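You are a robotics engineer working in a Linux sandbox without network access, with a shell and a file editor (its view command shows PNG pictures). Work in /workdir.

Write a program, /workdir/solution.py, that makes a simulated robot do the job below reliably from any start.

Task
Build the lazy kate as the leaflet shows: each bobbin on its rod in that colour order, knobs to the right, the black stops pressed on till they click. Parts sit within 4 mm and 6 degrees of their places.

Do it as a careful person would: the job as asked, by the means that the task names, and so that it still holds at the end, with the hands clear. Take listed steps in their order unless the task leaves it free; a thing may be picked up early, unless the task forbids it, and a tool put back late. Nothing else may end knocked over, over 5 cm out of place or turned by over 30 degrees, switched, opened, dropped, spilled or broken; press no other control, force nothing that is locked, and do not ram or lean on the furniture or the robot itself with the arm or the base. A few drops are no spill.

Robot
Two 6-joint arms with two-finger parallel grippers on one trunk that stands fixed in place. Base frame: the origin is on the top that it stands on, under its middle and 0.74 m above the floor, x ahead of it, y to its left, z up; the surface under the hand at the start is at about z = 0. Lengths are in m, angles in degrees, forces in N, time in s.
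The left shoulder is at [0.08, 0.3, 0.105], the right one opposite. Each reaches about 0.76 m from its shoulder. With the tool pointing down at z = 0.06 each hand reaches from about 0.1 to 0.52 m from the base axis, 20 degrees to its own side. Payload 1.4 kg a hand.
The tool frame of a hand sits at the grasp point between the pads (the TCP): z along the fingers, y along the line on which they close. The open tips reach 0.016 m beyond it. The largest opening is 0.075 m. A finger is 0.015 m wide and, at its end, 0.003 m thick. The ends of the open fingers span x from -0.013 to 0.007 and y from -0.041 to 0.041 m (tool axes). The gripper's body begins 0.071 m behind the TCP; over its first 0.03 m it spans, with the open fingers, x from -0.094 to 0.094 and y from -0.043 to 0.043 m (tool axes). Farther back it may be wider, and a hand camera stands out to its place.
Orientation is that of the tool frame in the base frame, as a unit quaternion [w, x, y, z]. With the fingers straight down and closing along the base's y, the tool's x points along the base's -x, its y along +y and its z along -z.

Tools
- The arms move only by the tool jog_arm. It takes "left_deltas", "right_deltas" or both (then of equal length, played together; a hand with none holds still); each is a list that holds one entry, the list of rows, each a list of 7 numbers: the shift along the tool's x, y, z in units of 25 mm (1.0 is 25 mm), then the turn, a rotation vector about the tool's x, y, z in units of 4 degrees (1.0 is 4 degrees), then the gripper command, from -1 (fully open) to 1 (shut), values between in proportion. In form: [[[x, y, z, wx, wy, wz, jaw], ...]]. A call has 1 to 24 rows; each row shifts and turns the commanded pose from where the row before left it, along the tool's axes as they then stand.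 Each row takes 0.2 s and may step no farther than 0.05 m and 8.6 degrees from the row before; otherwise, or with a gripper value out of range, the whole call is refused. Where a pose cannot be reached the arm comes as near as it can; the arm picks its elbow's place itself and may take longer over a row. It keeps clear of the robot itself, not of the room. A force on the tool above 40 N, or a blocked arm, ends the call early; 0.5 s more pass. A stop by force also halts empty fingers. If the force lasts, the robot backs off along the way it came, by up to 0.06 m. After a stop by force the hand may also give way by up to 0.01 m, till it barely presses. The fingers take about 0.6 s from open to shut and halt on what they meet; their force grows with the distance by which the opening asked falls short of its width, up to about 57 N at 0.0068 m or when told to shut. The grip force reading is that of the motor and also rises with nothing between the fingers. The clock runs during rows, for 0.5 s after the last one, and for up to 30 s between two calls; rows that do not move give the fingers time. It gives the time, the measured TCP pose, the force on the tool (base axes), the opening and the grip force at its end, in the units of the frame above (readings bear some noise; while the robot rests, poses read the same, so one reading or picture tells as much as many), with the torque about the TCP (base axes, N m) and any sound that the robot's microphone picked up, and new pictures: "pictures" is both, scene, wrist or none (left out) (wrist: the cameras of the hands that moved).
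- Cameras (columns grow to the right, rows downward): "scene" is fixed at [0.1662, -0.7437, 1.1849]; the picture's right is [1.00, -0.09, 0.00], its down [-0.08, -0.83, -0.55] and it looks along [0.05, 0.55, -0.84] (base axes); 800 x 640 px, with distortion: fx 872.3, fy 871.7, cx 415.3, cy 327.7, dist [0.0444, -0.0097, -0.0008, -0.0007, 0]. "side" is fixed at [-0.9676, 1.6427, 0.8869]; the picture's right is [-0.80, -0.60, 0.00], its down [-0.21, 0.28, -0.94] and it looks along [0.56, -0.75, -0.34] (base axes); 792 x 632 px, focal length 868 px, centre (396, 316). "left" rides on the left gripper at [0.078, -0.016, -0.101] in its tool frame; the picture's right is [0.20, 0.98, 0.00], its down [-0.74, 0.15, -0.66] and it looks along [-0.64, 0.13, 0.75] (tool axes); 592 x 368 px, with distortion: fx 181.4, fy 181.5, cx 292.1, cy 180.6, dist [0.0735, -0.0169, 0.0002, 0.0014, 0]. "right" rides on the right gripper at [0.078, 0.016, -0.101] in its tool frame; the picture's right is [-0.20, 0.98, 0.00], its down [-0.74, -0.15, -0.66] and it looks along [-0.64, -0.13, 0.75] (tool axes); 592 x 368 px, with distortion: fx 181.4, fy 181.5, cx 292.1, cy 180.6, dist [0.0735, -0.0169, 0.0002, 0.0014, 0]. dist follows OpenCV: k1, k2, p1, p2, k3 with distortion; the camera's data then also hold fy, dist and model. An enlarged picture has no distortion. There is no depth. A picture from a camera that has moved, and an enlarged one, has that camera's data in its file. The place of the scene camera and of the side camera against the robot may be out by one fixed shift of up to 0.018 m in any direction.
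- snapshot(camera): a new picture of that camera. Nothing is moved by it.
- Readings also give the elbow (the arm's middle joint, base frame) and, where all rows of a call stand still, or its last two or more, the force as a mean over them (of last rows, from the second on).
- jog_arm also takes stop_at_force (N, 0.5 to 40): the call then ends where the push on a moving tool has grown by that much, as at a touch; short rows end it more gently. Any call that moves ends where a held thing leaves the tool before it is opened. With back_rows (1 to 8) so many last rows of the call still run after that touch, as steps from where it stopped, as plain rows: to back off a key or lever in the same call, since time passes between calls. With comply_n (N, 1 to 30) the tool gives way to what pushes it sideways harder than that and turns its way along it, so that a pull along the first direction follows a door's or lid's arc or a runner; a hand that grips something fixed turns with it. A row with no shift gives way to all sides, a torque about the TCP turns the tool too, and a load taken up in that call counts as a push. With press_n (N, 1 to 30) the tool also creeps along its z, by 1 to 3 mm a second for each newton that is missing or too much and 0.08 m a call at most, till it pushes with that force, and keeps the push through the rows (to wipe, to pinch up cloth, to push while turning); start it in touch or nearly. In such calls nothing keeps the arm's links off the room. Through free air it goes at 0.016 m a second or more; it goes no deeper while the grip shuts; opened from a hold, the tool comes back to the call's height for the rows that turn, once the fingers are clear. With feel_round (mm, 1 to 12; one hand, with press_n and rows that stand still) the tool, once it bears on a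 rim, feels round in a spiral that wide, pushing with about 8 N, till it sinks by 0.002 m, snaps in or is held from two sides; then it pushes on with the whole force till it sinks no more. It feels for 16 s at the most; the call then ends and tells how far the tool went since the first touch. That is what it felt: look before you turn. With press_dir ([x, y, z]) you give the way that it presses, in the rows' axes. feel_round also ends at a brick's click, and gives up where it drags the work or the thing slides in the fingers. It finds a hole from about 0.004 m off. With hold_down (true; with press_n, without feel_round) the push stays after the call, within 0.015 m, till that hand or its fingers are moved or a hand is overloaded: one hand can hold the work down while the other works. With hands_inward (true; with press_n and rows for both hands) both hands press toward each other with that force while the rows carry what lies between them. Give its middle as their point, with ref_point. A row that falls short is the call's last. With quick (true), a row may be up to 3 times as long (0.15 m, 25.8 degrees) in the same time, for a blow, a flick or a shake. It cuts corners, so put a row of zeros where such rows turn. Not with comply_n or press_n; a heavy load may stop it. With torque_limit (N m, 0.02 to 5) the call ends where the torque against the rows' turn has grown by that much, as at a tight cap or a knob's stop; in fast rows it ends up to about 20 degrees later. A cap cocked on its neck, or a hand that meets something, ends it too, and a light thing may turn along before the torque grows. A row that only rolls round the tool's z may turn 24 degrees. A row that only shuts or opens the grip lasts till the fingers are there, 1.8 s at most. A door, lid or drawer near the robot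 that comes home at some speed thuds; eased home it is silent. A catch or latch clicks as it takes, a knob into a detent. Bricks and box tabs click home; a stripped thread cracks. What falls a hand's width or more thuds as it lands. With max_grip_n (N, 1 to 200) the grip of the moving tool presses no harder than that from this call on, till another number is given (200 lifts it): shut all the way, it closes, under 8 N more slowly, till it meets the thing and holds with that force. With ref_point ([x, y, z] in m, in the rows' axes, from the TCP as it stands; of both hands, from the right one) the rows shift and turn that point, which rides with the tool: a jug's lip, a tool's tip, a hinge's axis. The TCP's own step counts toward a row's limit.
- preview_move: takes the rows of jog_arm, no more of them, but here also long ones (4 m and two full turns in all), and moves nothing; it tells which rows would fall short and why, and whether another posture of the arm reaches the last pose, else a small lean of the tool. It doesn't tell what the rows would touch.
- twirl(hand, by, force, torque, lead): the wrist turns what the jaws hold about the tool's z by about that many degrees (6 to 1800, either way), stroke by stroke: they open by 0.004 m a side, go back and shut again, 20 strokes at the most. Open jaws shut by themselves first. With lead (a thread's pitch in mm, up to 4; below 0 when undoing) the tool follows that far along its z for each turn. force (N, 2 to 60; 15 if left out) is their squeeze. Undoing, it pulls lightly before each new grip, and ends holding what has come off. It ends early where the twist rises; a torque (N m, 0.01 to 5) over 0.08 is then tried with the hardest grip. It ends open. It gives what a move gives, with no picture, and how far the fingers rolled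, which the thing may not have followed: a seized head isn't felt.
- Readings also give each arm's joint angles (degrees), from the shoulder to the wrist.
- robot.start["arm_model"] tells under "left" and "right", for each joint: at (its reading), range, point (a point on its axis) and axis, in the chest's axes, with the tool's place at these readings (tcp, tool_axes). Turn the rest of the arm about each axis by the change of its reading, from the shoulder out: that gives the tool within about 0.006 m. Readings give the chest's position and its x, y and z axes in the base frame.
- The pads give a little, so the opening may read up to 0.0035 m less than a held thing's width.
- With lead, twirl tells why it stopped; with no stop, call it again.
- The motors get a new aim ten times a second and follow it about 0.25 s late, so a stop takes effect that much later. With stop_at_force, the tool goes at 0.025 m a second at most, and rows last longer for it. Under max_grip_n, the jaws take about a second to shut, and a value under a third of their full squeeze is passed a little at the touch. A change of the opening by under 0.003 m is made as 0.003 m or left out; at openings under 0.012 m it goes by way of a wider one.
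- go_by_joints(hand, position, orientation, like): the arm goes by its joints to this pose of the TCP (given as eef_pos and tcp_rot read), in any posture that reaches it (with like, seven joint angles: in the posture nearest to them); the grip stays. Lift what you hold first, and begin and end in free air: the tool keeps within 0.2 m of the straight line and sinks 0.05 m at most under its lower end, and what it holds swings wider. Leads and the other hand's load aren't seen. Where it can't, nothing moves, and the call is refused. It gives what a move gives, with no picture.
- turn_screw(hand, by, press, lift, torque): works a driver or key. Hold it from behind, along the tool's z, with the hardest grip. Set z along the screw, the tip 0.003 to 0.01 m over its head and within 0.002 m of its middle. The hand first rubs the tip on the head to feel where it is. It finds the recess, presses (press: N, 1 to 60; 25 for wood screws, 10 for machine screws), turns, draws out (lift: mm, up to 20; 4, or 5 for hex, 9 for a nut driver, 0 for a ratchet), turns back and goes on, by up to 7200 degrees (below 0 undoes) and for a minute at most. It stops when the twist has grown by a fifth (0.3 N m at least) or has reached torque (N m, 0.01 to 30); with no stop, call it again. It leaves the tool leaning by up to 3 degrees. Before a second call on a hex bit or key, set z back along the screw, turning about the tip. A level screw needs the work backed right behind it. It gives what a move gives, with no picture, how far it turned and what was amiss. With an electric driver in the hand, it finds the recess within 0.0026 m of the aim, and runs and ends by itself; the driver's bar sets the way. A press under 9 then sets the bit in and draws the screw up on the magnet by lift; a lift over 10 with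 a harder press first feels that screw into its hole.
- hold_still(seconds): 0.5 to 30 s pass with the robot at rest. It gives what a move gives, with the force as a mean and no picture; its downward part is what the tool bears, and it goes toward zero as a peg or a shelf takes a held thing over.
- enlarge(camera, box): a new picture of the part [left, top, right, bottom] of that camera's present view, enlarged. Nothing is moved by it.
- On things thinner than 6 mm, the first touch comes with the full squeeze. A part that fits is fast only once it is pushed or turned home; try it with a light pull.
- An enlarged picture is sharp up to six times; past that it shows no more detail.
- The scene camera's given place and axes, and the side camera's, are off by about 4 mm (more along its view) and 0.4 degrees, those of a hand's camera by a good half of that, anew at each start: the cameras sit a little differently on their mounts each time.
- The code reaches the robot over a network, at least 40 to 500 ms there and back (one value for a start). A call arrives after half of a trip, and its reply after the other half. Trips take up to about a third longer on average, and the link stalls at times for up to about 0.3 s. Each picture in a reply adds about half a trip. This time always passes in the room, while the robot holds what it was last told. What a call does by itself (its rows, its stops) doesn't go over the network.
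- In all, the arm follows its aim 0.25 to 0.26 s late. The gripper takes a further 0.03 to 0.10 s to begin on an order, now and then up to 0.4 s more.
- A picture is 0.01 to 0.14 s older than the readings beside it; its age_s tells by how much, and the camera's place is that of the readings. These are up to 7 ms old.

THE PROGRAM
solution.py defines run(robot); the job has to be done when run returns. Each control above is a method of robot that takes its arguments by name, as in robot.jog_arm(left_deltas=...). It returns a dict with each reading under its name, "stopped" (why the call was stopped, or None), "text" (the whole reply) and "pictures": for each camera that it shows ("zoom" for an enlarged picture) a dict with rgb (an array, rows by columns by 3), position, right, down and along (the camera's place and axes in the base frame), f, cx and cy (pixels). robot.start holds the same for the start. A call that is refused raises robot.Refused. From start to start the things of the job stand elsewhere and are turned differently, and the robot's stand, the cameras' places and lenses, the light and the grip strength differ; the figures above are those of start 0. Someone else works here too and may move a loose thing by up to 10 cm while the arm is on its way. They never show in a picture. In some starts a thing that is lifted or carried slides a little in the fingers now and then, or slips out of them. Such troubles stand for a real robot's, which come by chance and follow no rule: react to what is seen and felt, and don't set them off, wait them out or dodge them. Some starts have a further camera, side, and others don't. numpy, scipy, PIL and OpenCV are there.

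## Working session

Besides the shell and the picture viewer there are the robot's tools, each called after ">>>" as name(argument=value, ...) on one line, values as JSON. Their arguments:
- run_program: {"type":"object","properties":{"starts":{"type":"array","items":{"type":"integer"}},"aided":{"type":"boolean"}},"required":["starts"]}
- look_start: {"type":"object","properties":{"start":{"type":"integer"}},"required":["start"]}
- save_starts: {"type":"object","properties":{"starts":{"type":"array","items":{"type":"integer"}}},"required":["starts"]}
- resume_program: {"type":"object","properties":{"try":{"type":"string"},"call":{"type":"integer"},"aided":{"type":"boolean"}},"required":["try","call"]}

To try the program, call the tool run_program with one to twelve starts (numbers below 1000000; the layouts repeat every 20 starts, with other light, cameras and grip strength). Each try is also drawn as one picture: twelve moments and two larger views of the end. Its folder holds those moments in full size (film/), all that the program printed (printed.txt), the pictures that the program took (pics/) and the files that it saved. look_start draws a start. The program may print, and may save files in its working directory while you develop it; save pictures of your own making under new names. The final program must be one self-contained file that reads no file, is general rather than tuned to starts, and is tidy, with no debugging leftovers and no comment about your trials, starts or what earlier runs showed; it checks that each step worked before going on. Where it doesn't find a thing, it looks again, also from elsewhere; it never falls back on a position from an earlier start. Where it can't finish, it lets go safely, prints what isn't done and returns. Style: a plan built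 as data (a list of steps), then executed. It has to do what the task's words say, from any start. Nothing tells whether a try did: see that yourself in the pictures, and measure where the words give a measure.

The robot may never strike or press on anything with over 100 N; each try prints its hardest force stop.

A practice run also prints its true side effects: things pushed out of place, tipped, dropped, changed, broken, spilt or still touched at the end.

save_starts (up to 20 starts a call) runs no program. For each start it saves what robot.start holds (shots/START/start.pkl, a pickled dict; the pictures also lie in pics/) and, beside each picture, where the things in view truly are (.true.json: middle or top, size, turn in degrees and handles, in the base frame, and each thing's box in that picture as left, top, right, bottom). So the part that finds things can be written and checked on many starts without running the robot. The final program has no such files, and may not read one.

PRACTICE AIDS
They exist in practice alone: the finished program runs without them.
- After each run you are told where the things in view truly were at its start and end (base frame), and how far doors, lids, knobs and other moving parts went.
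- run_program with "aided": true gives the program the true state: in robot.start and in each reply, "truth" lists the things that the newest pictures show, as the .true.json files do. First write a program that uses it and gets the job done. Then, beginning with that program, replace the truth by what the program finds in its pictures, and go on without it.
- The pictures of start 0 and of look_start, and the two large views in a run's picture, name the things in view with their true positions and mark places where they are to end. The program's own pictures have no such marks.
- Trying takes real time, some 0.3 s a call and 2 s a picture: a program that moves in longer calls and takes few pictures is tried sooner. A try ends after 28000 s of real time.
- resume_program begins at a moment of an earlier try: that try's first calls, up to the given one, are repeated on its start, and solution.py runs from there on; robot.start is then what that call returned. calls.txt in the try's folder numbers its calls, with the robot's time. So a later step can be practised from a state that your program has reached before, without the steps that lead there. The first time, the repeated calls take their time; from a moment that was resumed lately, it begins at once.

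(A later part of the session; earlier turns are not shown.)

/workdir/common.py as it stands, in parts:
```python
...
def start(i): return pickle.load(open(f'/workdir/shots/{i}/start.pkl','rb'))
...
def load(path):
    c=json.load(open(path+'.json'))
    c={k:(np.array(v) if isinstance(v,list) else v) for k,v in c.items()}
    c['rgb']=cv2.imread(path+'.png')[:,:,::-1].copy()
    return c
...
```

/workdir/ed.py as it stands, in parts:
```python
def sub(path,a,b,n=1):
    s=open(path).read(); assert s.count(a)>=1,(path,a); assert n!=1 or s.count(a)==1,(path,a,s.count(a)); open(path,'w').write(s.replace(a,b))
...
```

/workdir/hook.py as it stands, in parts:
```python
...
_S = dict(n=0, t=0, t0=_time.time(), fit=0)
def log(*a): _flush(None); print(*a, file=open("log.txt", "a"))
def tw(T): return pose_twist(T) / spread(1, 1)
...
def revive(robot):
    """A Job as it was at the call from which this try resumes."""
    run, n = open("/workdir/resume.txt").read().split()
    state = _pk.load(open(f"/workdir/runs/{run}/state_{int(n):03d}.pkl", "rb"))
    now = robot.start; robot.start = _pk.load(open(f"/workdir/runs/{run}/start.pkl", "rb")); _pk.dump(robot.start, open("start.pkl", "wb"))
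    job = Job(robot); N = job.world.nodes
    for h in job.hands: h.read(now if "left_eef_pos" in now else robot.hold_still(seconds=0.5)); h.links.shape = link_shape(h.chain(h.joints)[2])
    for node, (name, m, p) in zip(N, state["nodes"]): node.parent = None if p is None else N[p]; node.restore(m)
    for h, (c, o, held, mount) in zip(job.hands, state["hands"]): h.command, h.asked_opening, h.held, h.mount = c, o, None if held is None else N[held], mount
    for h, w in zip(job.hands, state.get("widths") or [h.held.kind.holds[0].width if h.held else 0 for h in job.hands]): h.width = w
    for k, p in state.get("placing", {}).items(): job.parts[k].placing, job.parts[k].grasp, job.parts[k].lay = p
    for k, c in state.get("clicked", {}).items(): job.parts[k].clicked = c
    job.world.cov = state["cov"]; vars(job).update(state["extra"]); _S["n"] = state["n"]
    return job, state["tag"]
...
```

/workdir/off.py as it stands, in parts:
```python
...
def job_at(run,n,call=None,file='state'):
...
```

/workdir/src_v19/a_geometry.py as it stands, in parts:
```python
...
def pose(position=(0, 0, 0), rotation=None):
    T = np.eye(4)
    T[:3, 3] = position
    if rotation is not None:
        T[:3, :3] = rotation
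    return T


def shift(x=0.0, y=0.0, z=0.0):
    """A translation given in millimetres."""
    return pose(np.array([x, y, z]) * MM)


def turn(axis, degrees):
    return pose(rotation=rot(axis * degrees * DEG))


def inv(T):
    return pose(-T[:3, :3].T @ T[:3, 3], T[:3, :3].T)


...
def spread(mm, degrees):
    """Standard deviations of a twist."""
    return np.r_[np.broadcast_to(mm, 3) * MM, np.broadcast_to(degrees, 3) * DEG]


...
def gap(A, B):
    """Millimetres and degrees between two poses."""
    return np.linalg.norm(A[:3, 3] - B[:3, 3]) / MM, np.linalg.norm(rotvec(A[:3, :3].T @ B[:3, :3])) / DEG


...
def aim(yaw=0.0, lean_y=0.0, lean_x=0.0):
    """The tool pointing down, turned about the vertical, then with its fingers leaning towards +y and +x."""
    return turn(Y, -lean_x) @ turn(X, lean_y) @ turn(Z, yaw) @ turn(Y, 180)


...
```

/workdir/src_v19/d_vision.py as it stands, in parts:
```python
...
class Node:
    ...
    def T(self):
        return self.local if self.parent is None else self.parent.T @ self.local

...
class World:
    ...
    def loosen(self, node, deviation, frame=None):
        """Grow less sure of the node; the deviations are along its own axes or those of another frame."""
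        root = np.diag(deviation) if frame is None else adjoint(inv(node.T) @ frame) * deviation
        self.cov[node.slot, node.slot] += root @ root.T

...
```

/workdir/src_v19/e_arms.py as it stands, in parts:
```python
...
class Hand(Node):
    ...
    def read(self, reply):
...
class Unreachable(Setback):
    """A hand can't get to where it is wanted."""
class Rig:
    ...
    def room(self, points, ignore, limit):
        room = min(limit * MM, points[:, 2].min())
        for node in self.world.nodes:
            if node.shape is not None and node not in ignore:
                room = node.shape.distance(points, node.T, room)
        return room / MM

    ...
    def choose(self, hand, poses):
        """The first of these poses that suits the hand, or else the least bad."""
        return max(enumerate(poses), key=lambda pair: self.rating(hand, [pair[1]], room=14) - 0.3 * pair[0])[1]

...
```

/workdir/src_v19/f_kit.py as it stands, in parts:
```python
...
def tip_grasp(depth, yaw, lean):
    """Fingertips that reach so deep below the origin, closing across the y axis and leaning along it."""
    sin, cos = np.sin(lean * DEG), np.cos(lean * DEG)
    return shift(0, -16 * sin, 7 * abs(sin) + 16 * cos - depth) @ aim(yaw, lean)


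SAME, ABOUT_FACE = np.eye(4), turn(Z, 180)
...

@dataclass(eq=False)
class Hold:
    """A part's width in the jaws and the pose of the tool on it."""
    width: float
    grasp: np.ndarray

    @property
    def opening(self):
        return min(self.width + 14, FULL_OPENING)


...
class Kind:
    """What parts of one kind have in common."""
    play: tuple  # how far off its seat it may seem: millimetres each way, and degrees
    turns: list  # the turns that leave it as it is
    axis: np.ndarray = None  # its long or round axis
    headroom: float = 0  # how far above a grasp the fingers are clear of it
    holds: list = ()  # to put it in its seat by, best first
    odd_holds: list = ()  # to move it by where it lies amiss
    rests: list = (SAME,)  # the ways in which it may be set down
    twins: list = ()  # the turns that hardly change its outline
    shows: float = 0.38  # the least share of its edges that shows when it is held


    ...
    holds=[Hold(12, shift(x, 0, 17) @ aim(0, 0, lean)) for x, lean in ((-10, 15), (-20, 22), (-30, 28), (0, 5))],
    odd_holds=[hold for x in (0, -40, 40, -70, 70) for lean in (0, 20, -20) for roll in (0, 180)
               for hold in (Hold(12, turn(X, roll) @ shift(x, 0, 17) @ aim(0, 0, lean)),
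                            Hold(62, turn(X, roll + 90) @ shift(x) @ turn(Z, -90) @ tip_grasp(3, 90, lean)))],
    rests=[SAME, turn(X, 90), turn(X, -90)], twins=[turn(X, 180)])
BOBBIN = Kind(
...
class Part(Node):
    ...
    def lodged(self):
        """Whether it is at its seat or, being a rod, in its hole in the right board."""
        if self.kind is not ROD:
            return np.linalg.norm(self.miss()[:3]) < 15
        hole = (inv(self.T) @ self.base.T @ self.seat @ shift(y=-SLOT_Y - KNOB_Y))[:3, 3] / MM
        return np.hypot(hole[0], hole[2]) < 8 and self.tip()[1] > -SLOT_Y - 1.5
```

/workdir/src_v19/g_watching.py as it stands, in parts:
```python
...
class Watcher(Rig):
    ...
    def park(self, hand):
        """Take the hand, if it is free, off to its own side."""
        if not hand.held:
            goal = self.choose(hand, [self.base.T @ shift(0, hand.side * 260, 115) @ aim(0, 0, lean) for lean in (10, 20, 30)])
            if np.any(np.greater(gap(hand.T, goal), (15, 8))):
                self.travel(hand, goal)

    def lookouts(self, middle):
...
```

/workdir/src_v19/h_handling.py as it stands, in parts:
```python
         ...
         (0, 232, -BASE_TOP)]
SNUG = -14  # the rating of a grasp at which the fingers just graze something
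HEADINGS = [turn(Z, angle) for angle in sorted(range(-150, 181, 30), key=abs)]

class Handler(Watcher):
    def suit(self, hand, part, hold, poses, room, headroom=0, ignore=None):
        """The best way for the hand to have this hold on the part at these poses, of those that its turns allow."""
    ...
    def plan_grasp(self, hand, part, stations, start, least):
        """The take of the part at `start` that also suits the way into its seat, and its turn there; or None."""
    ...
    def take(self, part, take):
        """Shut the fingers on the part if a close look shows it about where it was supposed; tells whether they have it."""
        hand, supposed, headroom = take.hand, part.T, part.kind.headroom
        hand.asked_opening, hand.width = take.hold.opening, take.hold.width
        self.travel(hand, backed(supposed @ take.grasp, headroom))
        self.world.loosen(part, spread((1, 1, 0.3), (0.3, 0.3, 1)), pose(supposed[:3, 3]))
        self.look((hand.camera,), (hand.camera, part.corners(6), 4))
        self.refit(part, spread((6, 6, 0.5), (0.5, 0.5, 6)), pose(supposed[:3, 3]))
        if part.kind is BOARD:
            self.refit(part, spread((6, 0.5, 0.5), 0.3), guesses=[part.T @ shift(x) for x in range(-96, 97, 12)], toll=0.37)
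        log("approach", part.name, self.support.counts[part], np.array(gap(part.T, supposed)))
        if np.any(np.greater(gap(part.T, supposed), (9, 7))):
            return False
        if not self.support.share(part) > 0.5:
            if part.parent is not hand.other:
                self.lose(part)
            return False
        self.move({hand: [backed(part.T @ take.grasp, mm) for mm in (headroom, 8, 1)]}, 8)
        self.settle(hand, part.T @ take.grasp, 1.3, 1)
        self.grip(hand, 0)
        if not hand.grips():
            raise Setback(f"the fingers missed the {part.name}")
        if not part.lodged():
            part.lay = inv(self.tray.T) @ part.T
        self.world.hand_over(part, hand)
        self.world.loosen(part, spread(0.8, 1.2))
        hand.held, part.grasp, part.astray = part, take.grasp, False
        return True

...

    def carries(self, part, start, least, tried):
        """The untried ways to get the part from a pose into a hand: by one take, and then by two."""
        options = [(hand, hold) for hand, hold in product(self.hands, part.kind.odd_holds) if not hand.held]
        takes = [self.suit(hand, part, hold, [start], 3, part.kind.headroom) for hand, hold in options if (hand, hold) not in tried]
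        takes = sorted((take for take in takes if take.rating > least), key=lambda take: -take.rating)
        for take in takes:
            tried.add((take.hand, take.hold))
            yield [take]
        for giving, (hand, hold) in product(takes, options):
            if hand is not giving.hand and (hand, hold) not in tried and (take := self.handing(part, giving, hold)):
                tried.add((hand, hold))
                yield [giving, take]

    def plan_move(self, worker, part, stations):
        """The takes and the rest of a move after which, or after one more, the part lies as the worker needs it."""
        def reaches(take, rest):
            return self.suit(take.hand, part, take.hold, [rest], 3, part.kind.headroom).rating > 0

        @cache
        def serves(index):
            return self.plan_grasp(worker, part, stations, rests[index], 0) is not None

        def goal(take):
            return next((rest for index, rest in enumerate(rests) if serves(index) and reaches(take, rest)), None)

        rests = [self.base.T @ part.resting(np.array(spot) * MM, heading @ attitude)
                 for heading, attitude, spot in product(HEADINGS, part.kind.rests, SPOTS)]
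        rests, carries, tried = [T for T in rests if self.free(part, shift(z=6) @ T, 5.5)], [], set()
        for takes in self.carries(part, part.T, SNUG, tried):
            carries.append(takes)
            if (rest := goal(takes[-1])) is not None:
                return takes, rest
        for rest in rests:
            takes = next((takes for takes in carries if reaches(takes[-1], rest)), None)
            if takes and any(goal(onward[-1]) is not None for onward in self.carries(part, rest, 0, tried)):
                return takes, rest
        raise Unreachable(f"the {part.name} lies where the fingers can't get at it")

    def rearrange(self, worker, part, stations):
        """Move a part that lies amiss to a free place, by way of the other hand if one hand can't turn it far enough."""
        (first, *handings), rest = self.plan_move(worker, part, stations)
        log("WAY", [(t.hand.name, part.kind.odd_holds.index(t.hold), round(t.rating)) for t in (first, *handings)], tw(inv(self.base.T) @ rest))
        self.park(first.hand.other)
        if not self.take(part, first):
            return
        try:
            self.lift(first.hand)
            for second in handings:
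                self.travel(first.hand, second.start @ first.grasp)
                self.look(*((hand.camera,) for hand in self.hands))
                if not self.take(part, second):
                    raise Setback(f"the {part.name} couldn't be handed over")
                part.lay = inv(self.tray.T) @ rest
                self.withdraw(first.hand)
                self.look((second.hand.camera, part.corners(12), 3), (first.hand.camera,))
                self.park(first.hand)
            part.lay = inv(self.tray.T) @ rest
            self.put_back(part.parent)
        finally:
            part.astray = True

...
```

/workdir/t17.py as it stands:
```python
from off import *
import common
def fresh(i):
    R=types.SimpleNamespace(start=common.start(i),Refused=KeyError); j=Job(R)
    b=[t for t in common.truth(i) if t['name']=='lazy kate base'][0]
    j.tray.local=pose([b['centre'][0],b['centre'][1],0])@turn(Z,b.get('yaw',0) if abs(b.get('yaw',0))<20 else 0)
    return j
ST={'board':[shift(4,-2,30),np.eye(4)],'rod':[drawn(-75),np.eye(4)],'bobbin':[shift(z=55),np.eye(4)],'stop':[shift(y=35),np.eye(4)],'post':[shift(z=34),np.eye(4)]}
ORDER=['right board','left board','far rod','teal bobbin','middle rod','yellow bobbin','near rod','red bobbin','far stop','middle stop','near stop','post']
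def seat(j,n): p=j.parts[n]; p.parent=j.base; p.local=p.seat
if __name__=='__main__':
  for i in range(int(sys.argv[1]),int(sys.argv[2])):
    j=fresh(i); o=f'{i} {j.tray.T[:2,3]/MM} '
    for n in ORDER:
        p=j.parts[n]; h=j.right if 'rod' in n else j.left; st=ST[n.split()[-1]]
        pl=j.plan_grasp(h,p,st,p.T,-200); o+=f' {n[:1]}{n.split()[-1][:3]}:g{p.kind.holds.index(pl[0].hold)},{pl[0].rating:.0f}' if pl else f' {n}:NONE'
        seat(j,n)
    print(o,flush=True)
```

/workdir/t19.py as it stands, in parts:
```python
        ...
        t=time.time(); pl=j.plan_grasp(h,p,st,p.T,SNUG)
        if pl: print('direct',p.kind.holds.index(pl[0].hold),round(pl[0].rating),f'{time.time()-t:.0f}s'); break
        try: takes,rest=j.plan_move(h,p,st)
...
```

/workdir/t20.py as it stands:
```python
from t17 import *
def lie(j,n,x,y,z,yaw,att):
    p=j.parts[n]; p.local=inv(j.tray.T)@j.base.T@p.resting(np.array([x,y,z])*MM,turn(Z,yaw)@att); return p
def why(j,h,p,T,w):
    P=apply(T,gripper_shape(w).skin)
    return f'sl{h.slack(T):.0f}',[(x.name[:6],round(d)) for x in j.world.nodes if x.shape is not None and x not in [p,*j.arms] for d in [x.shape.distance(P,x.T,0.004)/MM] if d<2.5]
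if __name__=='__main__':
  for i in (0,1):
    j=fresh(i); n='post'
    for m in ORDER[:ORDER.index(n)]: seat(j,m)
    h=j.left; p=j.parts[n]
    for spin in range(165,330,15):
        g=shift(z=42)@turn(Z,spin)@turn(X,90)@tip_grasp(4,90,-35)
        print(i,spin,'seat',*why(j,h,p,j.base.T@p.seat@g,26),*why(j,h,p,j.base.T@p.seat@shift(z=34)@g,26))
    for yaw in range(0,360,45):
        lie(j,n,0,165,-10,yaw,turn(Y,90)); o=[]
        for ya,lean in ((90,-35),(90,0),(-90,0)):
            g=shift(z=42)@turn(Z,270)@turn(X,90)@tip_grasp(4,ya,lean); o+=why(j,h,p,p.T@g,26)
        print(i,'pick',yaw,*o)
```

View /workdir/view/s.png

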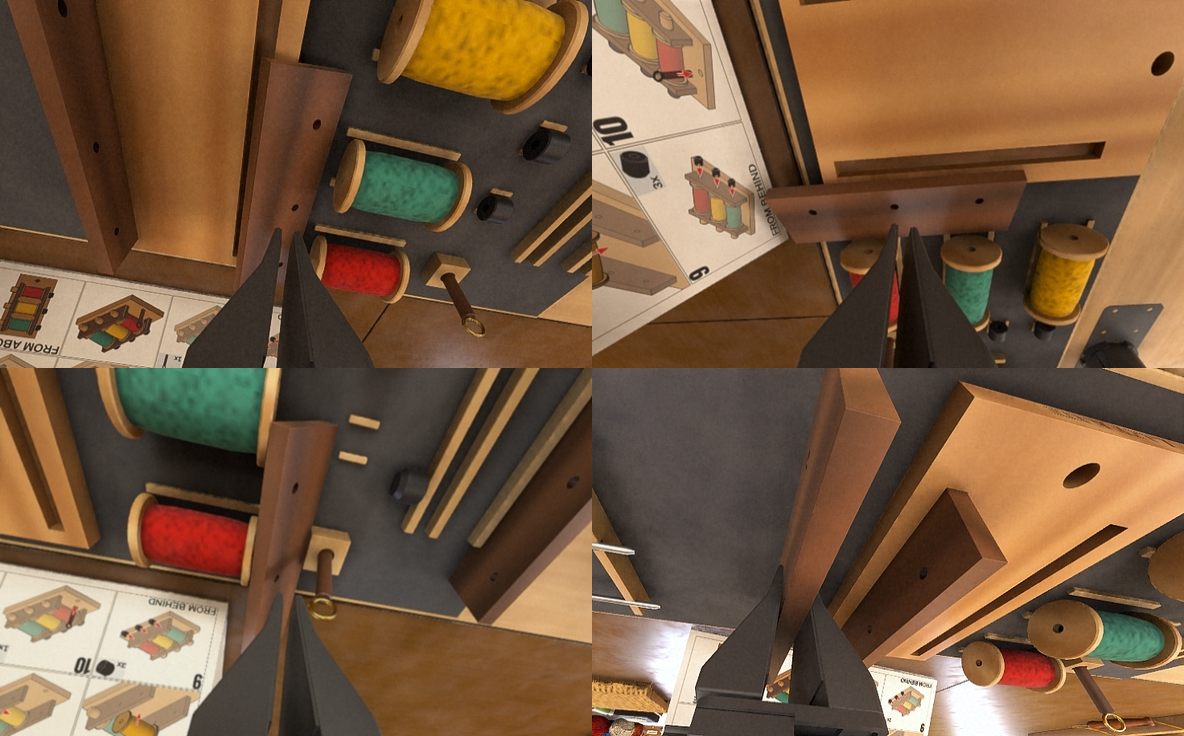

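```bash
cd /workdir && ls runs/020_start1{22,26,30,29}/state*; cat > t23.py <<'E'
from t20 import *
def case(run):
    n=sorted(int(f[-7:-4]) for f in glob.glob(f'runs/{run}/state_*.pkl'))[-1]
    j=job_at(run,n); name=[k for k in ('right board','left board') if not j.parts[k].lodged()][0]
    return j,j.parts[name]
if __name__=='__main__':
  for s in (122,126,130):
    j,p=case(f'020_start{s}'); print(s,p.name,tw(inv(j.base.T)@p.T))
    out=[]
    for x,lean,flip,roll in product(range(-90,91,30),(0,20,-20,35,-35),(0,180),(0,15,-15)):
        for kind,w,G in (('face',12,turn(X,flip)@shift(x,0,22)@turn(X,roll)@aim(0,0,lean)),('wide',62,turn(X,flip+90)@shift(x)@turn(X,roll)@turn(Z,-90)@tip_grasp(3,90,lean))):
            for hand in j.hands:
                t=j.suit(hand,p,Hold(w,G),[p.T],3,42)
                out.append((round(t.rating) if np.isfinite(t.rating) else -999,kind,hand.name,x,lean,flip,roll,t))
    out.sort(key=lambda o:-o[0])
    for o in out[:8]+[o for o in out if o[6]==0][:6]: print('  ',o[:7],why(j,o[7].hand,p,p.T@o[7].grasp,o[7].hold.opening))
E
export OMP_NUM_THREADS=1 OPENBLAS_NUM_THREADS=1; time python3 t23.py; grep -E "MISCHIEF|LOST|slipped" runs/01[678]*/log.txt | cut -c1-200
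```

```text
runs/020_start122/state_012.pkl
runs/020_start122/state_085.pkl
runs/020_start122/state_123.pkl
runs/020_start126/state_012.pkl
runs/020_start126/state_051.pkl
runs/020_start129/state_012.pkl
runs/020_start129/state_083.pkl
runs/020_start129/state_206.pkl
runs/020_start130/state_012.pkl
runs/020_start130/state_048.pkl
122 left board [  45.1   79.9   11.1 -123.6   -0.     0.2]
   (4, 'face', 'right', 90, 35, 180, -15) ('sl66', [('base', 2)])
   (-15, 'wide', 'left', -90, 20, 0, 15) ('sl41', [('yellow', -2)])
   (-15, 'wide', 'left', 0, 20, 0, 15) ('sl57', [('teal b', -1)])
   (-22, 'wide', 'left', -60, 35, 0, 15) ('sl33', [('tray', 1), ('teal b', -3)])
   (-22, 'wide', 'left', 30, 35, 0, 15) ('sl48', [('tray', 1), ('yellow', -2), ('red bo', -3)])
   (-26, 'wide', 'left', 90, 20, 0, 15) ('sl52', [('surrou', -3), ('red bo', -2)])
   (-30, 'wide', 'left', -90, 0, 0, 15) ('sl42', [('teal b', -4)])
   (-31, 'wide', 'left', 0, 0, 0, 15) ('sl34', [('red bo', -4)])
   (-40, 'face', 'right', 90, 35, 180, 0) ('sl57', [('surrou', -2), ('base', -2), ('right ', -2)])
   (-49, 'face', 'right', -90, 0, 180, 0) ('sl47', [('base', -7), ('right ', -2)])
   (-49, 'face', 'right', -90, 20, 180, 0) ('sl34', [('base', -7), ('right ', -6)])
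   (-49, 'face', 'right', -60, 0, 180, 0) ('sl44', [('base', -7), ('right ', -2)])
   (-50, 'face', 'right', -90, 35, 180, 0) ('sl27', [('base', -7), ('right ', -6)])
   (-50, 'face', 'right', -60, 20, 180, 0) ('sl39', [('base', -7), ('right ', -6)])
126 right board [  68.6   90.1    7.1   -0.5   98.  -150.8]
   (-9, 'wide', 'left', -30, 0, 180, 15) ('sl31', [('base', 0), ('teal b', 1)])
   (-12, 'wide', 'left', -90, 35, 180, 15) ('sl42', [('base', 0), ('teal b', 0)])
   (-12, 'wide', 'right', -90, 35, 180, 15) ('sl30', [('base', 0), ('teal b', 0)])
   (-17, 'wide', 'left', 0, 35, 180, 15) ('sl52', [('base', 0), ('yellow', -1), ('red bo', 0)])
   (-17, 'wide', 'right', 0, 35, 180, 15) ('sl35', [('base', 0), ('yellow', -1), ('red bo', 0)])
   (-19, 'wide', 'right', 90, 0, 0, -15) ('sl6', [('base', 0), ('teal b', -1)])
   (-23, 'wide', 'left', 90, 35, 180, 15) ('sl65', [('surrou', -2), ('teal b', -1)])
   (-23, 'wide', 'right', 90, 35, 180, 15) ('sl34', [('surrou', -2), ('teal b', -1)])
   (-28, 'wide', 'left', -90, 35, 180, 0) ('sl29', [('tray', -2), ('teal b', -1), ('yellow', -3)])
   (-46, 'wide', 'left', 0, 35, 180, 0) ('sl40', [('tray', -2), ('teal b', -3), ('yellow', -6), ('red bo', -1)])
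   (-49, 'wide', 'left', 90, 35, 180, 0) ('sl57', [('surrou', -7), ('teal b', -6), ('red bo', -3)])
   (-50, 'wide', 'left', -30, 0, 180, 0) ('sl45', [('tray', -2), ('teal b', 2), ('red bo', -7)])
   (-69, 'face', 'right', -90, 0, 0, 0) ('sl31', [('base', -10)])
   (-69, 'face', 'right', -60, 0, 0, 0) ('sl37', [('base', -10)])
130 right board [106.  228.2  18.6  31.1   0.3   0.2]
   (12, 'face', 'right', -60, 0, 0, 0) ('sl29', [])
   (12, 'face', 'left', -60, 20, 0, 0) ('sl25', [])
   (12, 'face', 'right', -60, 20, 0, 0) ('sl56', [])
   (12, 'face', 'left', -60, 20, 0, -15) ('sl35', [])
   (12, 'face', 'right', -60, 20, 0, -15) ('sl27', [])
   (12, 'face', 'left', -60, 35, 0, 0) ('sl42', [])
   (12, 'face', 'right', -60, 35, 0, 0) ('sl53', [])
   (12, 'face', 'left', -60, 35, 0, -15) ('sl54', [])
   (12, 'face', 'right', -60, 0, 0, 0) ('sl29', [])
   (12, 'face', 'left', -60, 20, 0, 0) ('sl25', [])
   (12, 'face', 'right', -60, 20, 0, 0) ('sl56', [])
   (12, 'face', 'left', -60, 35, 0, 0) ('sl42', [])
   (12, 'face', 'right', -60, 35, 0, 0) ('sl53', [])
   (12, 'face', 'left', 30, 35, 0, 0) ('sl44', [])
runs/016_start0/log.txt:MISCHIEF belief base [315.4  -2.   17.9]
runs/016_start0/log.txt:MISCHIEF belief teal bobbin [327.  161.3  34.4]
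runs/016_start0/log.txt:MISCHIEF moved middle rod [ 264.9 -342.7   31.2]
runs/016_start0/log.txt:MISCHIEF belief base [315.4  -4.1  18. ]
runs/016_start0/log.txt:MISCHIEF moved far stop [302.8 220.5  18.8]
runs/016_start9/log.txt:MISCHIEF drop left board [306.7 502.6  63.1]
runs/016_start9/log.txt:MISCHIEF drop far rod [ 316.4 -215.9   73.3]
runs/016_start9/log.txt:SETBACK start the far rod the far rod slipped from the fingers
runs/016_start9/log.txt:LOST far rod [ 388.  -113.6   68.9] False
runs/017_start1/log.txt:MISCHIEF drop teal bobbin [305.3  74.6 135. ]
runs/017_start1/log.txt:SETBACK thread the teal bobbin the teal bobbin slipped from the fingers
runs/017_start1/log.txt:LOST teal bobbin [347.6 -32.4 115.2] False
runs/017_start13/log.txt:MISCHIEF moved left board [280.9 445.1  39.2]
runs/017_start9/log.txt:MISCHIEF drop far rod [ 377.5 -127.1   64.4]
runs/017_start9/log.txt:SETBACK start the far rod the far rod slipped from the fingers
runs/017_start9/log.txt:LOST far rod [ 388.  -115.9   69.9] False
runs/017_start9/log.txt:MISCHIEF drop yellow bobbin [222.1 272.7  59. ]
runs/017_start9/log.txt:SETBACK thread the yellow bobbin the yellow bobbin slipped from the fingers
runs/017_start9/log.txt:LOST yellow bobbin [317.1 112.6 115.3] False
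runs/017_start9/log.txt:MISCHIEF drop middle stop [276.5 353.8  57.7]
runs/017_start9/log.txt:SETBACK press the middle stop on the middle stop slipped from the fingers
runs/017_start9/log.txt:LOST middle stop [317.2 218.8  66.9] False
real	0m32.834s
user	0m32.676s
sys	0m0.108s
```

```bash
cd /workdir && ls runs | tr '\n' ' '; echo; grep -lE "slipped from" runs/*/log.txt runs/*/printed.txt | sort -u; for r in runs/018_start120 runs/018_start121; do echo $r; grep -E "LOST|SETBACK" $r/log.txt | head -8; grep -B6 -m1 -E "SETBACK" $r/log.txt | cut -c1-260; done
```

```text
002_start2 003_start2 004_start13 004_start4 005_start4 006_start13 006_start4 007_start4 008_start13 008_start14 009_start13 010_start13 011_start0 011_start1 011_start10 011_start13 011_start14 011_start2 011_start4 011_start9 012_start1 012_start14 012_start9 013_start21 013_start23 013_start29 013_start30 013_start33 013_start34 013_start35 013_start36 013_start38 013_start54 014_start23 014_start34 014_start42 014_start46 014_start49 014_start50 014_start53 014_start57 014_start61 014_start64 014_start74 014_start79 015_start101 015_start102 015_start103 015_start104 015_start105 015_start106 015_start107 015_start108 015_start109 015_start34 015_start61 015_start74 016_start0 016_start9 017_start0 017_start1 017_start10 017_start13 017_start14 017_start2 017_start3 017_start5 017_start6 017_start7 017_start8 017_start9 018_start110 018_start111 018_start112 018_start113 018_start114 018_start115 018_start116 018_start117 018_start118 018_start119 018_start120 018_start121 019_start115 019_start119 019_start121 019_start122 019_start123 019_start125 019_start126 019_start129 019_start130 019_start131 019_start133 019_start134 020_start122 020_start123 020_start125 020_start126 020_start129 020_start130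 
runs/016_start9/log.txt
runs/016_start9/printed.txt
runs/017_start1/log.txt
runs/017_start1/printed.txt
runs/017_start9/log.txt
runs/017_start9/printed.txt
runs/018_start120
runs/018_start121grep: runs/018_start120/log.txt: No such file or directory
grep: runs/018_start120/log.txt: No such file or directory
grep: runs/018_start121/log.txt: No such file or directory
grep: runs/018_start121/log.txt: No such file or directory
```

```bash
cd /workdir && for r in runs/015_* runs/018_* runs/014_* runs/013_*; do echo "$r: $(head -c 420 $r/printed.txt | tr '\n' '|')"; done | grep -v ": The lazy kate is built.|$" | cut -c1-460; sed -n 1,200p runs/018_start120/calls.txt | cut -c1-110 | sed -n 48,75p
```

```text
runs/015_start101: push the far rod home: the teal bobbin isn't seen in its place|push the far rod home: the teal bobbin isn't seen in its place|push the far rod home: the teal bobbin isn't seen in its place|push the far rod home: the teal bobbin isn't seen in its place|push the far rod home: the teal bobbin isn't seen in its place|NOT DONE from push the far rod home|
runs/015_start102: built|
runs/015_start103: built|
runs/015_start104: start the far rod: the far rod didn't enter the right board|start the far rod: the far rod didn't enter the right board|built|
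runs/015_start105: built|
runs/015_start106: built|
runs/015_start107: start the far rod: the far rod didn't enter the right board|start the far rod: the far rod didn't enter the right board|start the far rod: the far rod didn't enter the right board|built|
runs/015_start108: built|
runs/015_start109: start the far rod: the far rod didn't enter the right board|start the far rod: the far rod didn't enter the right board|thread the red bobbin: the near rod didn't enter the red bobbin|thread the red bobbin: the near rod didn't enter the red bobbin|built|
runs/015_start34: look the kate over: the post isn't seen in its place|look the kate over: the post isn't seen in its place|look the kate over: the post isn't seen in its place|look the kate over: the post isn't seen in its place|look the kate over: the post isn't seen in its place|NOT DONE from look the kate over|
runs/015_start61: built|
runs/015_start74: stand the right board in its slot: the right board didn't find its slot|built|
runs/018_start113: stand the left board in its slot: stopped in row 5 (left hand): the held thing left the tool; the commanded pose is now the measured one|The lazy kate is built.|
runs/018_start115: start the far rod: the far rod isn't seen where the fingers should have it|thread the teal bobbin: the far rod didn't enter the teal bobbin|start the middle rod: the middle rod isn't seen where the fingers should have it|start the middle rod: the middle rod isn't seen where the fingers should have it|start the middle rod: the middle rod isn't seen where the fingers should have it|thread the red bobbin: the near rod d
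runs/018_start119: stand the right board in its slot: stopped in row 1 (left hand): the force on the tool passed its limit at 42 N (the readings are from after the stop); the commanded pose is now the measured one|The lazy kate is built.|
runs/018_start120: stand the left board in its slot: stopped in row 16 (left hand): the held thing left the tool; the commanded pose is now the measured one|push the far rod home: the far rod didn't enter the left board|push the far rod home: the far rod didn't enter the left board|push the far rod home: the far rod didn't enter the left board|push the far rod home: the far rod didn't enter the left board|push the far rod home: the far
runs/018_start121: stand the left board in its slot: stopped in row 6 (left hand): the held thing left the tool; the commanded pose is now the measured one|stand the left board in its slot: stopped in row 1 (left hand): the force on the tool passed its limit at 44 N (the readings are from after the stop); the commanded pose is now the measured one|stand the left board in its slot: the left board isn't seen where the fingers should have
runs/014_start23: 
runs/014_start34: setback 5 the far rod isn't in its place|
runs/014_start42: setback 1 the right board didn't find its slot|
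runs/014_start46: 
runs/014_start49: setback 3 the far rod didn't enter the right board|
runs/014_start50: setback 2 the left board didn't find its slot|setback 2 the left board didn't find its slot|
runs/014_start53: 
runs/014_start57: 
runs/014_start61: setback 5 stopped in row 7 (left hand): the held thing left the tool; the commanded pose is now the measured one|setback 5 the far rod has slid in the fingers|setback 5 the far rod has slid in the fingers|setback 5 the far rod has slid in the fingers|
runs/014_start64: 
runs/014_start74: setback 3 the far rod stayed behind|setback 4 the far rod didn't enter the teal bobbin|setback 4 the far rod didn't enter the teal bobbin|setback 4 the far rod didn't enter the teal bobbin|setback 4 the far rod didn't enter the teal bobbin|
runs/014_start79: 
runs/013_start21: 
runs/013_start23: setback 1 the right board isn't in its place|
runs/013_start29: 
runs/013_start30: 
runs/013_start33: 
runs/013_start34: setback 1 the right board isn't in its place|setback 1 the right board isn't in its place|setback 2 the left board isn't in its place|setback 2 the left board isn't in its place|setback 2 the left board isn't in its place|
runs/013_start35: setback 9 the near rod didn't enter the right board|
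runs/013_start36: 
runs/013_start38: 
runs/013_start54: 
48 103.8 s jog_arm
49 104.9 s jog_arm
50 106.4 s jog_arm
51 108.1 s jog_arm
52 108.6 s enlarge
53 112.2 s jog_arm
54 117.6 s jog_arm
55 119.1 s jog_arm
56 121.5 s jog_arm
57 121.9 s snapshot
58 122.4 s enlarge
59 132.3 s jog_arm
60 132.7 s snapshot
61 133.3 s enlarge
62 140.6 s enlarge
63 162.7 s enlarge
64 167.7 s jog_arm
65 168.1 s snapshot
66 168.7 s enlarge
67 176.3 s jog_arm
68 177.4 s jog_arm
69 178.5 s jog_arm
70 180.1 s jog_arm
71 181.8 s jog_arm
72 182.3 s enlarge
73 187.1 s jog_arm
74 187.7 s snapshot
75 188.4 s snapshot
```

```bash
cd /workdir && cat ed.py && python3 - <<'E'
from ed import *
sub(F,'''    """A part's width in the jaws and the pose of the tool on it."""
    width: float
    grasp: np.ndarray
''','''    """A part's width in the jaws, the pose of the tool on it, and by how many degrees the jaws are out of square with it."""
    width: float
    grasp: np.ndarray
    tilt: float = 0
''')
sub(F,'''@dataclass(eq=False)
class Kind:''','''def board_holds(places, leans, tilts):
    """Holds on a board by its faces, from either long edge, and by its long edges, from either face."""
    return [hold for x, lean, tilt, over in product(places, leans, tilts, (SAME, turn(X, 180))) for hold in (
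        Hold(12, over @ shift(x, 0, 22) @ turn(X, tilt) @ aim(0, 0, lean), tilt),
        Hold(62, over @ shift(x) @ turn(X, 90 + tilt) @ turn(Z, -90) @ tip_grasp(3, 90, lean), tilt))]


@dataclass(eq=False)
class Kind:''')
sub(F,'''    odd_holds: list = ()  # to move it by where it lies amiss
''','''    odd_holds: list = ()  # to move it by where it lies amiss
    last_holds: list = ()  # to get it out of a tight place
''')
sub(F,'''    odd_holds=[hold for x in (0, -40, 40, -70, 70) for lean in (0, 20, -20) for roll in (0, 180)
               for hold in (Hold(12, turn(X, roll) @ shift(x, 0, 17) @ aim(0, 0, lean)),
                            Hold(62, turn(X, roll + 90) @ shift(x) @ turn(Z, -90) @ tip_grasp(3, 90, lean)))],
''','''    odd_holds=board_holds((0, -40, 40, -70, 70), (0, 20, -20), [0]),
    last_holds=board_holds(range(-90, 91, 20), (0, 18, -18, 35, -35), (0, 15, -15)),
''')
sub(H,'''        self.world.loosen(part, spread(0.8, 1.2))
''','''        doubt = spread(0.8, 1.2 + 0.7 * abs(take.hold.tilt) * part.kind.axis)
        self.world.loosen(part, doubt, pose(hand.T[:3, 3], part.T[:3, :3]))
''')
sub(H,'''    def carries(self, part, start, least, tried):
        """The untried ways to get the part from a pose into a hand: by one take, and then by two."""
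        options = [(hand, hold) for hand, hold in product(self.hands, part.kind.odd_holds) if not hand.held]
        takes = [self.suit(hand, part, hold, [start], 3, part.kind.headroom) for hand, hold in options if (hand, hold) not in tried]
        takes = sorted((take for take in takes if take.rating > least), key=lambda take: -take.rating)
        for take in takes:
''','''    def options(self, holds):
        return [(hand, hold) for hand, hold in product(self.hands, holds) if not hand.held]

    def takes(self, part, start, options, least):
        """The takes of the part at a pose by these hands and holds that are good enough, best first."""
        takes = (self.suit(hand, part, hold, [start], 3, part.kind.headroom) for hand, hold in options)
        return sorted((take for take in takes if take.rating > least), key=lambda take: abs(take.hold.tilt) / 2 - take.rating)

    def carries(self, part, start, least, tried):
        """The untried ways to get the part from a pose into a hand: by one take, and then by two."""
        options = self.options(part.kind.odd_holds)
        takes = self.takes(part, start, [option for option in options if option not in tried], least)
        for take in takes:
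''')
sub(H,'''        """The takes and the rest of a move after which, or after one more, the part lies as the worker needs it."""
''','''        """The takes and the rest of a move after which the part lies as the worker needs it, or else more handily."""
''')
sub(H,'''        raise Unreachable(f"the {part.name} lies where''','''        if not carries:
            for take in self.takes(part, part.T, self.options([*part.kind.odd_holds, *part.kind.last_holds]), TIGHT):
                if (rest := next((rest for rest in rests if reaches(take, rest)), None)) is not None:
                    return [take], rest
        raise Unreachable(f"the {part.name} lies where''')
sub(H,'''SNUG = -14  # the rating of a grasp at which the fingers just graze something
''','''SNUG, TIGHT = -14, -40  # the ratings of grasps at which the fingers just graze something, and have to nudge it aside
''')
sub(H,"part.kind.odd_holds.index(t.hold), round(t.rating)","[*part.kind.odd_holds, *part.kind.last_holds].index(t.hold), t.hold.width, t.hold.tilt, round(t.rating)")
sub(G,'''        """Take the hand, if it is free, off to its own side."""
        if not hand.held:
            goal = self.choose(hand, [self.base.T @ shift(0, hand.side * 260, 115) @ aim(0, 0, lean) for lean in (10, 20, 30)])
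            if np.any(np.greater(gap(hand.T, goal), (15, 8))):
                self.travel(hand, goal)
''','''        """Take the hand off to its own side, unless it holds a part that is lodged."""
        if not (hand.held and hand.held.lodged()):
            place = self.base.T @ shift(0, hand.side * 260, 170 if hand.held else 115)
            goal = self.choose(hand, [place @ aim(0, 0, lean) for lean in (10, 20, 30)])
            if np.any(np.greater(gap(hand.T, goal), (15, 8))):
                super().travel(hand, goal)

    def travel(self, hand, goal):
        """If the hand can't get to its goal, the other one makes room."""
        try:
            super().travel(hand, goal)
        except Unreachable:
            self.park(hand.other)
            super().travel(hand, goal)
''')
E
cat > t24.py <<'E'
from t23 import *
for s in sys.argv[1:]:
    j,p=case(s); h=j.left; st=ST['board']; print(s,p.name,tw(inv(j.base.T)@p.T))
    for k in range(4):
        t=time.time(); pl=j.plan_grasp(h,p,st,p.T,SNUG)
        if pl: print('direct',p.kind.holds.index(pl[0].hold),round(pl[0].rating),f'{time.time()-t:.0f}s'); break
        try: takes,rest=j.plan_move(h,p,st)
        except Unreachable as e: print('   NONE',f'{time.time()-t:.0f}s'); break
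        print([(x.hand.name,x.hold.width,x.hold.tilt,tw(x.hold.grasp)[:3],round(x.rating)) for x in takes],tw(inv(j.base.T)@rest),f'{time.time()-t:.0f}s',flush=True); p.local=inv(j.tray.T)@rest
E
export OMP_NUM_THREADS=1 OPENBLAS_NUM_THREADS=1; (python3 t19.py 0,9 b > o1.txt &); python3 t24.py 020_start122 020_start126 020_start130; sleep 20; cat o1.txt
```

```text
def sub(path,a,b,n=1):
    s=open(path).read(); assert s.count(a)>=1,(path,a); assert n!=1 or s.count(a)==1,(path,a,s.count(a)); open(path,'w').write(s.replace(a,b))
A,B,C,D,E,F,G,H,I=['/workdir/src/'+x+'.py' for x in 'a_geometry b_shapes c_parts d_vision e_arms f_kit g_watching h_handling i_job'.split()]
020_start122 left board [  45.1   79.9   11.1 -123.6   -0.     0.2]
[('left', 62, 0, array([  5.1, -14.4,   0. ]), -36)] [ 12.   22.1  16.  -90.   -0.    0. ] 23s
[('right', 62, 0, array([ -5.5, -14.4,   0. ]), 12), ('left', 12, 0, array([40.,  0., 22.]), 12)] [ 0. 97. 21.  0.  0.  0.] 9s
direct 0 12 0s
020_start126 right board [  68.6   90.1    7.1   -0.5   98.  -150.8]
[('left', 62, 15, array([-99.2,  13.6,   3.7]), -12)] [ 11.9  -0.   16.   69.3 -69.3 -69.3] 23s
[('left', 62, 0, array([-5.5, 14.4, -0. ]), 12), ('right', 12, 0, array([40.,  0., 22.]), 12)] [12.  0. 41.  0.  0.  0.] 9s
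direct 1 12 0s
020_start130 right board [106.  228.2  18.6  31.1   0.3   0.2]
[('left', 12, 0, array([-70.,   0.,  22.]), -13)] [12.  0. 41.  0.  0.  0.] 3s
direct 1 12 0s
0 b1 left board [('left', 3, 12), ('right', 24, 12)] [ 0. 97. 21.  0.  0.  0.] 5s direct 0 12 0s
0 b2 left board [('left', 1, 12)] [ 12.   22.1  16.  -90.   -0.   -0. ] 12s [('right', 5, 12), ('left', 24, 12)] [ 0. 97. 21.  0.  0.  0.] 9s direct 0 12 0s
0 b3 right board [('left', 3, 12), ('right', 24, 12)] [ 0. 97. 21.  0.  0.  0.] 7s direct 0 12 0s
0 b4 right board [('right', 5, 12), ('left', 24, 12)] [ 0. 97. 21.  0.  0.  0.] 14s direct 0 12 0s
0 b5 right board [('left', 6, 12), ('right', 19, 12)] [12.  -0.1 16.  90.   0.   0. ] 30s [('left', 7, 12), ('right', 24, 12)] [ 0. 97. 21.  0.  0.  0.] 6s direct 0 12 0s
0 b6 left board 
```

```bash
cd /workdir && cat x3.py build.py; cat o1.txt | tail -12; python3 - <<'E'
from ed import *
sub(F,"tip_grasp(3, 90, lean), tilt))]","tip_grasp(3 + abs(tilt) / 4, 90, lean), tilt))]")
sub(F,"(0, 15, -15)),","(0, 12, -12)),")
sub(H,"            return self.suit(take.hand, part, take.hold, [rest], 3, part.kind.headroom).rating > 0",
"            return self.suit(take.hand, part, take.hold, [shift(z=abs(take.hold.tilt)) @ rest], 3, part.kind.headroom).rating > 0")
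E
export OMP_NUM_THREADS=1 OPENBLAS_NUM_THREADS=1;  python3 t24.py 020_start122 020_start126
```

```text
def run(robot):
    import traceback
    j, tag = begin(robot)
    first = 0 if tag is None else int(tag.split()[0]) + 1
    for k, step in enumerate(PLAN):
        if k < first: continue
        try:
            if j.carry_out(step):
                checkpoint(j, f"{k - 1} failed"); j.give_up(); print("NOT DONE from", step.label); _flush(None); return
        except Exception as e:
            log("FAILED", k, traceback.format_exc()); print("failed", k, e); checkpoint(j, f"{k - 1} crashed"); return
        checkpoint(j, f"{k} {step.label}")
    print("built")
import sys,glob,re
src=''.join(open(f).read() for f in sorted(glob.glob('/workdir/src/*.py')))
if len(sys.argv)>1: src+=open('/workdir/hook.py').read()+open(sys.argv[1]).read()
else: src=''.join(l for l in src.splitlines(True) if not re.match(r'\s*log\(',l) and not l.rstrip().endswith('# dev'))
open('/workdir/solution.py','w').write(src); compile(src,'solution.py','exec')
0 b1 left board [('left', 3, 12), ('right', 24, 12)] [ 0. 97. 21.  0.  0.  0.] 5s direct 0 12 0s
0 b2 left board [('left', 1, 12)] [ 12.   22.1  16.  -90.   -0.   -0. ] 12s [('right', 5, 12), ('left', 24, 12)] [ 0. 97. 21.  0.  0.  0.] 9s direct 0 12 0s
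0 b3 right board [('left', 3, 12), ('right', 24, 12)] [ 0. 97. 21.  0.  0.  0.] 7s direct 0 12 0s
0 b4 right board [('right', 5, 12), ('left', 24, 12)] [ 0. 97. 21.  0.  0.  0.] 14s direct 0 12 0s
0 b5 right board [('left', 6, 12), ('right', 19, 12)] [12.  -0.1 16.  90.   0.   0. ] 30s [('left', 7, 12), ('right', 24, 12)] [ 0. 97. 21.  0.  0.  0.] 6s direct 0 12 0s
0 b6 left board [('left', 3, 12), ('right', 24, 12)] [ 0. 97. 21.  0.  0.  0.] 6s direct 0 12 0s
0 b7 left board [('left', 16, 12)] [12.  0. 41.  0.  0.  0.] 4s direct 0 12 0s
0 b8 left board [('left', 18, 12), ('right', 3, 12)] [12.  21.9 16.  90.   0.   0. ] 11s [('left', 7, 12), ('right', 24, 12)] [ 0. 97. 21.  0.  0.  0.] 6s direct 0 12 0s
9 b1 left board 020_start122 left board [  45.1   79.9   11.1 -123.6   -0.     0.2]
[('left', 62, 12, array([-94.9, -11.1,  -2.4]), -15)] [ 12.   22.1  16.  -90.   -0.    0. ] 29s
[('right', 62, 0, array([ -5.5, -14.4,   0. ]), 12), ('left', 12, 0, array([40.,  0., 22.]), 12)] [ 0. 97. 21.  0.  0.  0.] 10s
direct 0 12 0s
020_start126 right board [  68.6   90.1    7.1   -0.5   98.  -150.8]
[('left', 62, 12, array([-99.2,  10.9,   2.3]), -13)] [ 12.   -0.1  16.   87.8 -23.5 -23.5] 18s
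[('left', 62, 0, array([-5.5, 14.4, -0. ]), 12), ('right', 12, 0, array([40.,  0., 22.]), 12)] [12.  0. 41.  0.  0.  0.] 7s
direct 1 12 0s
```

```bash
cd /workdir && python3 - <<'E'
from ed import *
sub('hook.py','''    run, n = open("/workdir/resume.txt").read().split()
    state = _pk.load(open(f"/workdir/runs/{run}/state_{int(n):03d}.pkl", "rb"))
''','''    lines = [l.split() for l in open("/workdir/resume.txt") if l.strip()]
    states = [(l, _pk.load(open(f"/workdir/runs/{l[0]}/state_{int(l[1]):03d}.pkl", "rb"))) for l in lines]
    (run, n, *more), state = min(states, key=lambda s: abs(s[1]["t"] - robot.start.get("time", 0)))
    _S["last"] = int(more[0]) if more else 99; log("resumed", run, n, state["t"], robot.start.get("time"))
''')
sub('x3.py',"        if k < first: continue\n","        if k < first or k > _S.get('last', 99): continue\n")
E
for a in "122 123" "126 51" "129 206" "130 48"; do set -- $a; grep "=== checkpoint $2" runs/020_start$1/log.txt; sed -n "$2p" runs/020_start$1/calls.txt; head -2 runs/020_start$1/calls.txt|tail -1; done
printf "020_start122 123 2\n020_start126 51 2\n020_start129 206 2\n020_start130 48 99\n" > resume.txt; python3 build.py x3.py
```

```text
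=== checkpoint 123 1 failed t=264.1 real=573
123 265.5 s enlarge
2 7.5 s snapshot
=== checkpoint 51 0 failed t=110.8 real=300
51 117.1 s enlarge
2 6.4 s snapshot
=== checkpoint 206 1 failed t=424.3 real=810
206 424.4 s enlarge
2 6.8 s snapshot
=== checkpoint 48 0 failed t=106.7 real=292
48 108.6 s enlarge
2 6.9 s snapshot
```

>>> resume_program(try="020_start122", call=123, aided=true)

```text
start 122: the program ran to its end; ended at 463 s after 113 calls; force stops 0; side effects: none; picture: runs/021_start122/film.png
truly, at the start (base frame, m): kate side board middle [0.317, 0.34, 0.039], turned -90.0 degrees; kate side board middle [0.317, 0.4, 0.039], turned -90.0 degrees; red plying bobbin middle [0.411, 0.17, 0.035], turned 0.0 degrees; bobbin rod middle [0.242, -0.308, 0.027], turned -178.0 degrees; yellow plying bobbin middle [0.231, 0.17, 0.035], turned 0.0 degrees; bobbin rod middle [0.317, -0.308, 0.027], turned -178.0 degrees; teal plying bobbin middle [0.321, 0.17, 0.035], turned 0.0 degrees; bobbin rod middle [0.392, -0.308, 0.027], turned -178.0 degrees; yarn guide post middle [0.407, 0.27, 0.054], turned -90.0 degrees; rod stop middle [0.219, 0.27, 0.019], turned 0.0 degrees; rod stop middle [0.274, 0.27, 0.019], turned 0.0 degrees; rod stop middle [0.329, 0.27, 0.019], turned 0.0 degrees; cream napkin middle [0.327, -0.542, 0.022], its own corners [[0.408, -0.472, 0.001], [0.369, -0.593, 0.001], [0.342, -0.657, 0.001], [0.297, -0.487, 0.045]], 24% lying open; yellow t-shirt middle [0.286, 0.58, 0.032], its own corners (two of the hem, then the upper outer ends) [[0.29, 0.501, 0.001], [0.282, 0.573, 0.001], [0.384, 0.629, 0.001], [0.209, 0.525, 0.001]], the middle of its top edge [0.308, 0.664, 0.005], 20% lying open; lazy kate base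 middle [0.315, 0.005, 0.018], turned -90.0 degrees; lazy kate kit board middle [0.317, 0.005, 0.014], turned -90.0 degrees
truly, at the end (base frame, m): kate side board middle [0.326, -0.045, 0.047], turned -90.0 degrees; kate side board middle [0.326, 0.057, 0.047], turned -90.0 degrees; red plying bobbin middle [0.411, 0.17, 0.035], turned 0.0 degrees; bobbin rod middle [0.24, -0.307, 0.027], turned 179.0 degrees; yellow plying bobbin middle [0.228, 0.167, 0.034], turned -3.0 degrees; bobbin rod middle [0.315, -0.307, 0.027], turned 179.0 degrees; teal plying bobbin middle [0.321, 0.17, 0.035], turned 0.0 degrees; bobbin rod middle [0.39, -0.307, 0.027], turned 179.0 degrees; yarn guide post middle [0.407, 0.27, 0.054], turned -90.0 degrees; rod stop middle [0.219, 0.27, 0.019], turned 0.0 degrees; rod stop middle [0.274, 0.27, 0.019], turned 0.0 degrees; rod stop middle [0.329, 0.27, 0.019], turned 0.0 degrees; lazy kate base middle [0.315, 0.006, 0.018], turned -90.0 degrees; lazy kate kit board middle [0.317, 0.005, 0.014], turned -90.0 degrees; lazy kate leaflet middle [0.616, -0.02, 0.133], turned -91.0 degrees; cream napkin middle [0.327, -0.542, 0.022], its own corners [[0.408, -0.472, 0.001], [0.369, -0.593, 0.001], [0.342, -0.657, 0.001], [0.297, -0.487, 0.045]], 24% lying open
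built
```

>>> resume_program(try="020_start126", call=51, aided=true)

```text
start 126: the program ran to its end; ended at 389 s after 147 calls; force stops 0; side effects: none; picture: runs/022_start126/film.png
truly, at the start (base frame, m): kate side board middle [0.267, 0.29, 0.039], turned -90.0 degrees; kate side board middle [0.267, 0.35, 0.039], turned -90.0 degrees; red plying bobbin middle [0.361, 0.12, 0.035], turned 0.0 degrees; bobbin rod middle [0.192, -0.358, 0.027], turned -178.0 degrees; yellow plying bobbin middle [0.181, 0.12, 0.035], turned 0.0 degrees; bobbin rod middle [0.267, -0.358, 0.027], turned -178.0 degrees; teal plying bobbin middle [0.271, 0.12, 0.035], turned 0.0 degrees; bobbin rod middle [0.342, -0.358, 0.027], turned -178.0 degrees; yarn guide post middle [0.357, 0.22, 0.054], turned -90.0 degrees; rod stop middle [0.169, 0.22, 0.019], turned 0.0 degrees; rod stop middle [0.224, 0.22, 0.019], turned 0.0 degrees; rod stop middle [0.279, 0.22, 0.019], turned 0.0 degrees; lazy kate leaflet middle [0.535, -0.134, 0.133], turned -92.0 degrees; yellow t-shirt middle [0.236, 0.53, 0.032], its own corners (two of the hem, then the upper outer ends) [[0.24, 0.451, 0.001], [0.232, 0.523, 0.001], [0.334, 0.579, 0.001], [0.159, 0.475, 0.001]], the middle of its top edge [0.258, 0.614, 0.005], 20% lying open; lazy kate base middle [0.265, -0.045, 0.018], turned -90.0 degrees; lazy kate kit board middle [0.267, -0.045, 0.014], turned -90.0 degrees
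truly, at the end (base frame, m): kate side board middle [0.277, -0.096, 0.047], turned -90.0 degrees; kate side board middle [0.277, 0.007, 0.047], turned -90.0 degrees; red plying bobbin middle [0.36, 0.123, 0.035], turned 1.0 degrees; bobbin rod middle [0.19, -0.358, 0.027], turned 179.0 degrees; yellow plying bobbin middle [0.181, 0.12, 0.035], turned 0.0 degrees; bobbin rod middle [0.265, -0.358, 0.027], turned 179.0 degrees; teal plying bobbin middle [0.267, 0.121, 0.034], turned -175.0 degrees; bobbin rod middle [0.34, -0.358, 0.027], turned 179.0 degrees; yarn guide post middle [0.357, 0.22, 0.054], turned -90.0 degrees; rod stop middle [0.169, 0.22, 0.019], turned 1.0 degrees; rod stop middle [0.224, 0.22, 0.019], turned 1.0 degrees; rod stop middle [0.279, 0.22, 0.019], turned 1.0 degrees; lazy kate base middle [0.265, -0.045, 0.018], turned -90.0 degrees; lazy kate kit board middle [0.267, -0.045, 0.014], turned -90.0 degrees; lazy kate leaflet middle [0.535, -0.134, 0.133], turned -92.0 degrees; cream napkin middle [0.277, -0.592, 0.022], its own corners [[0.358, -0.522, 0.001], [0.319, -0.643, 0.001], [0.292, -0.707, 0.001], [0.247, -0.537, 0.045]], 24% lying open
built
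```

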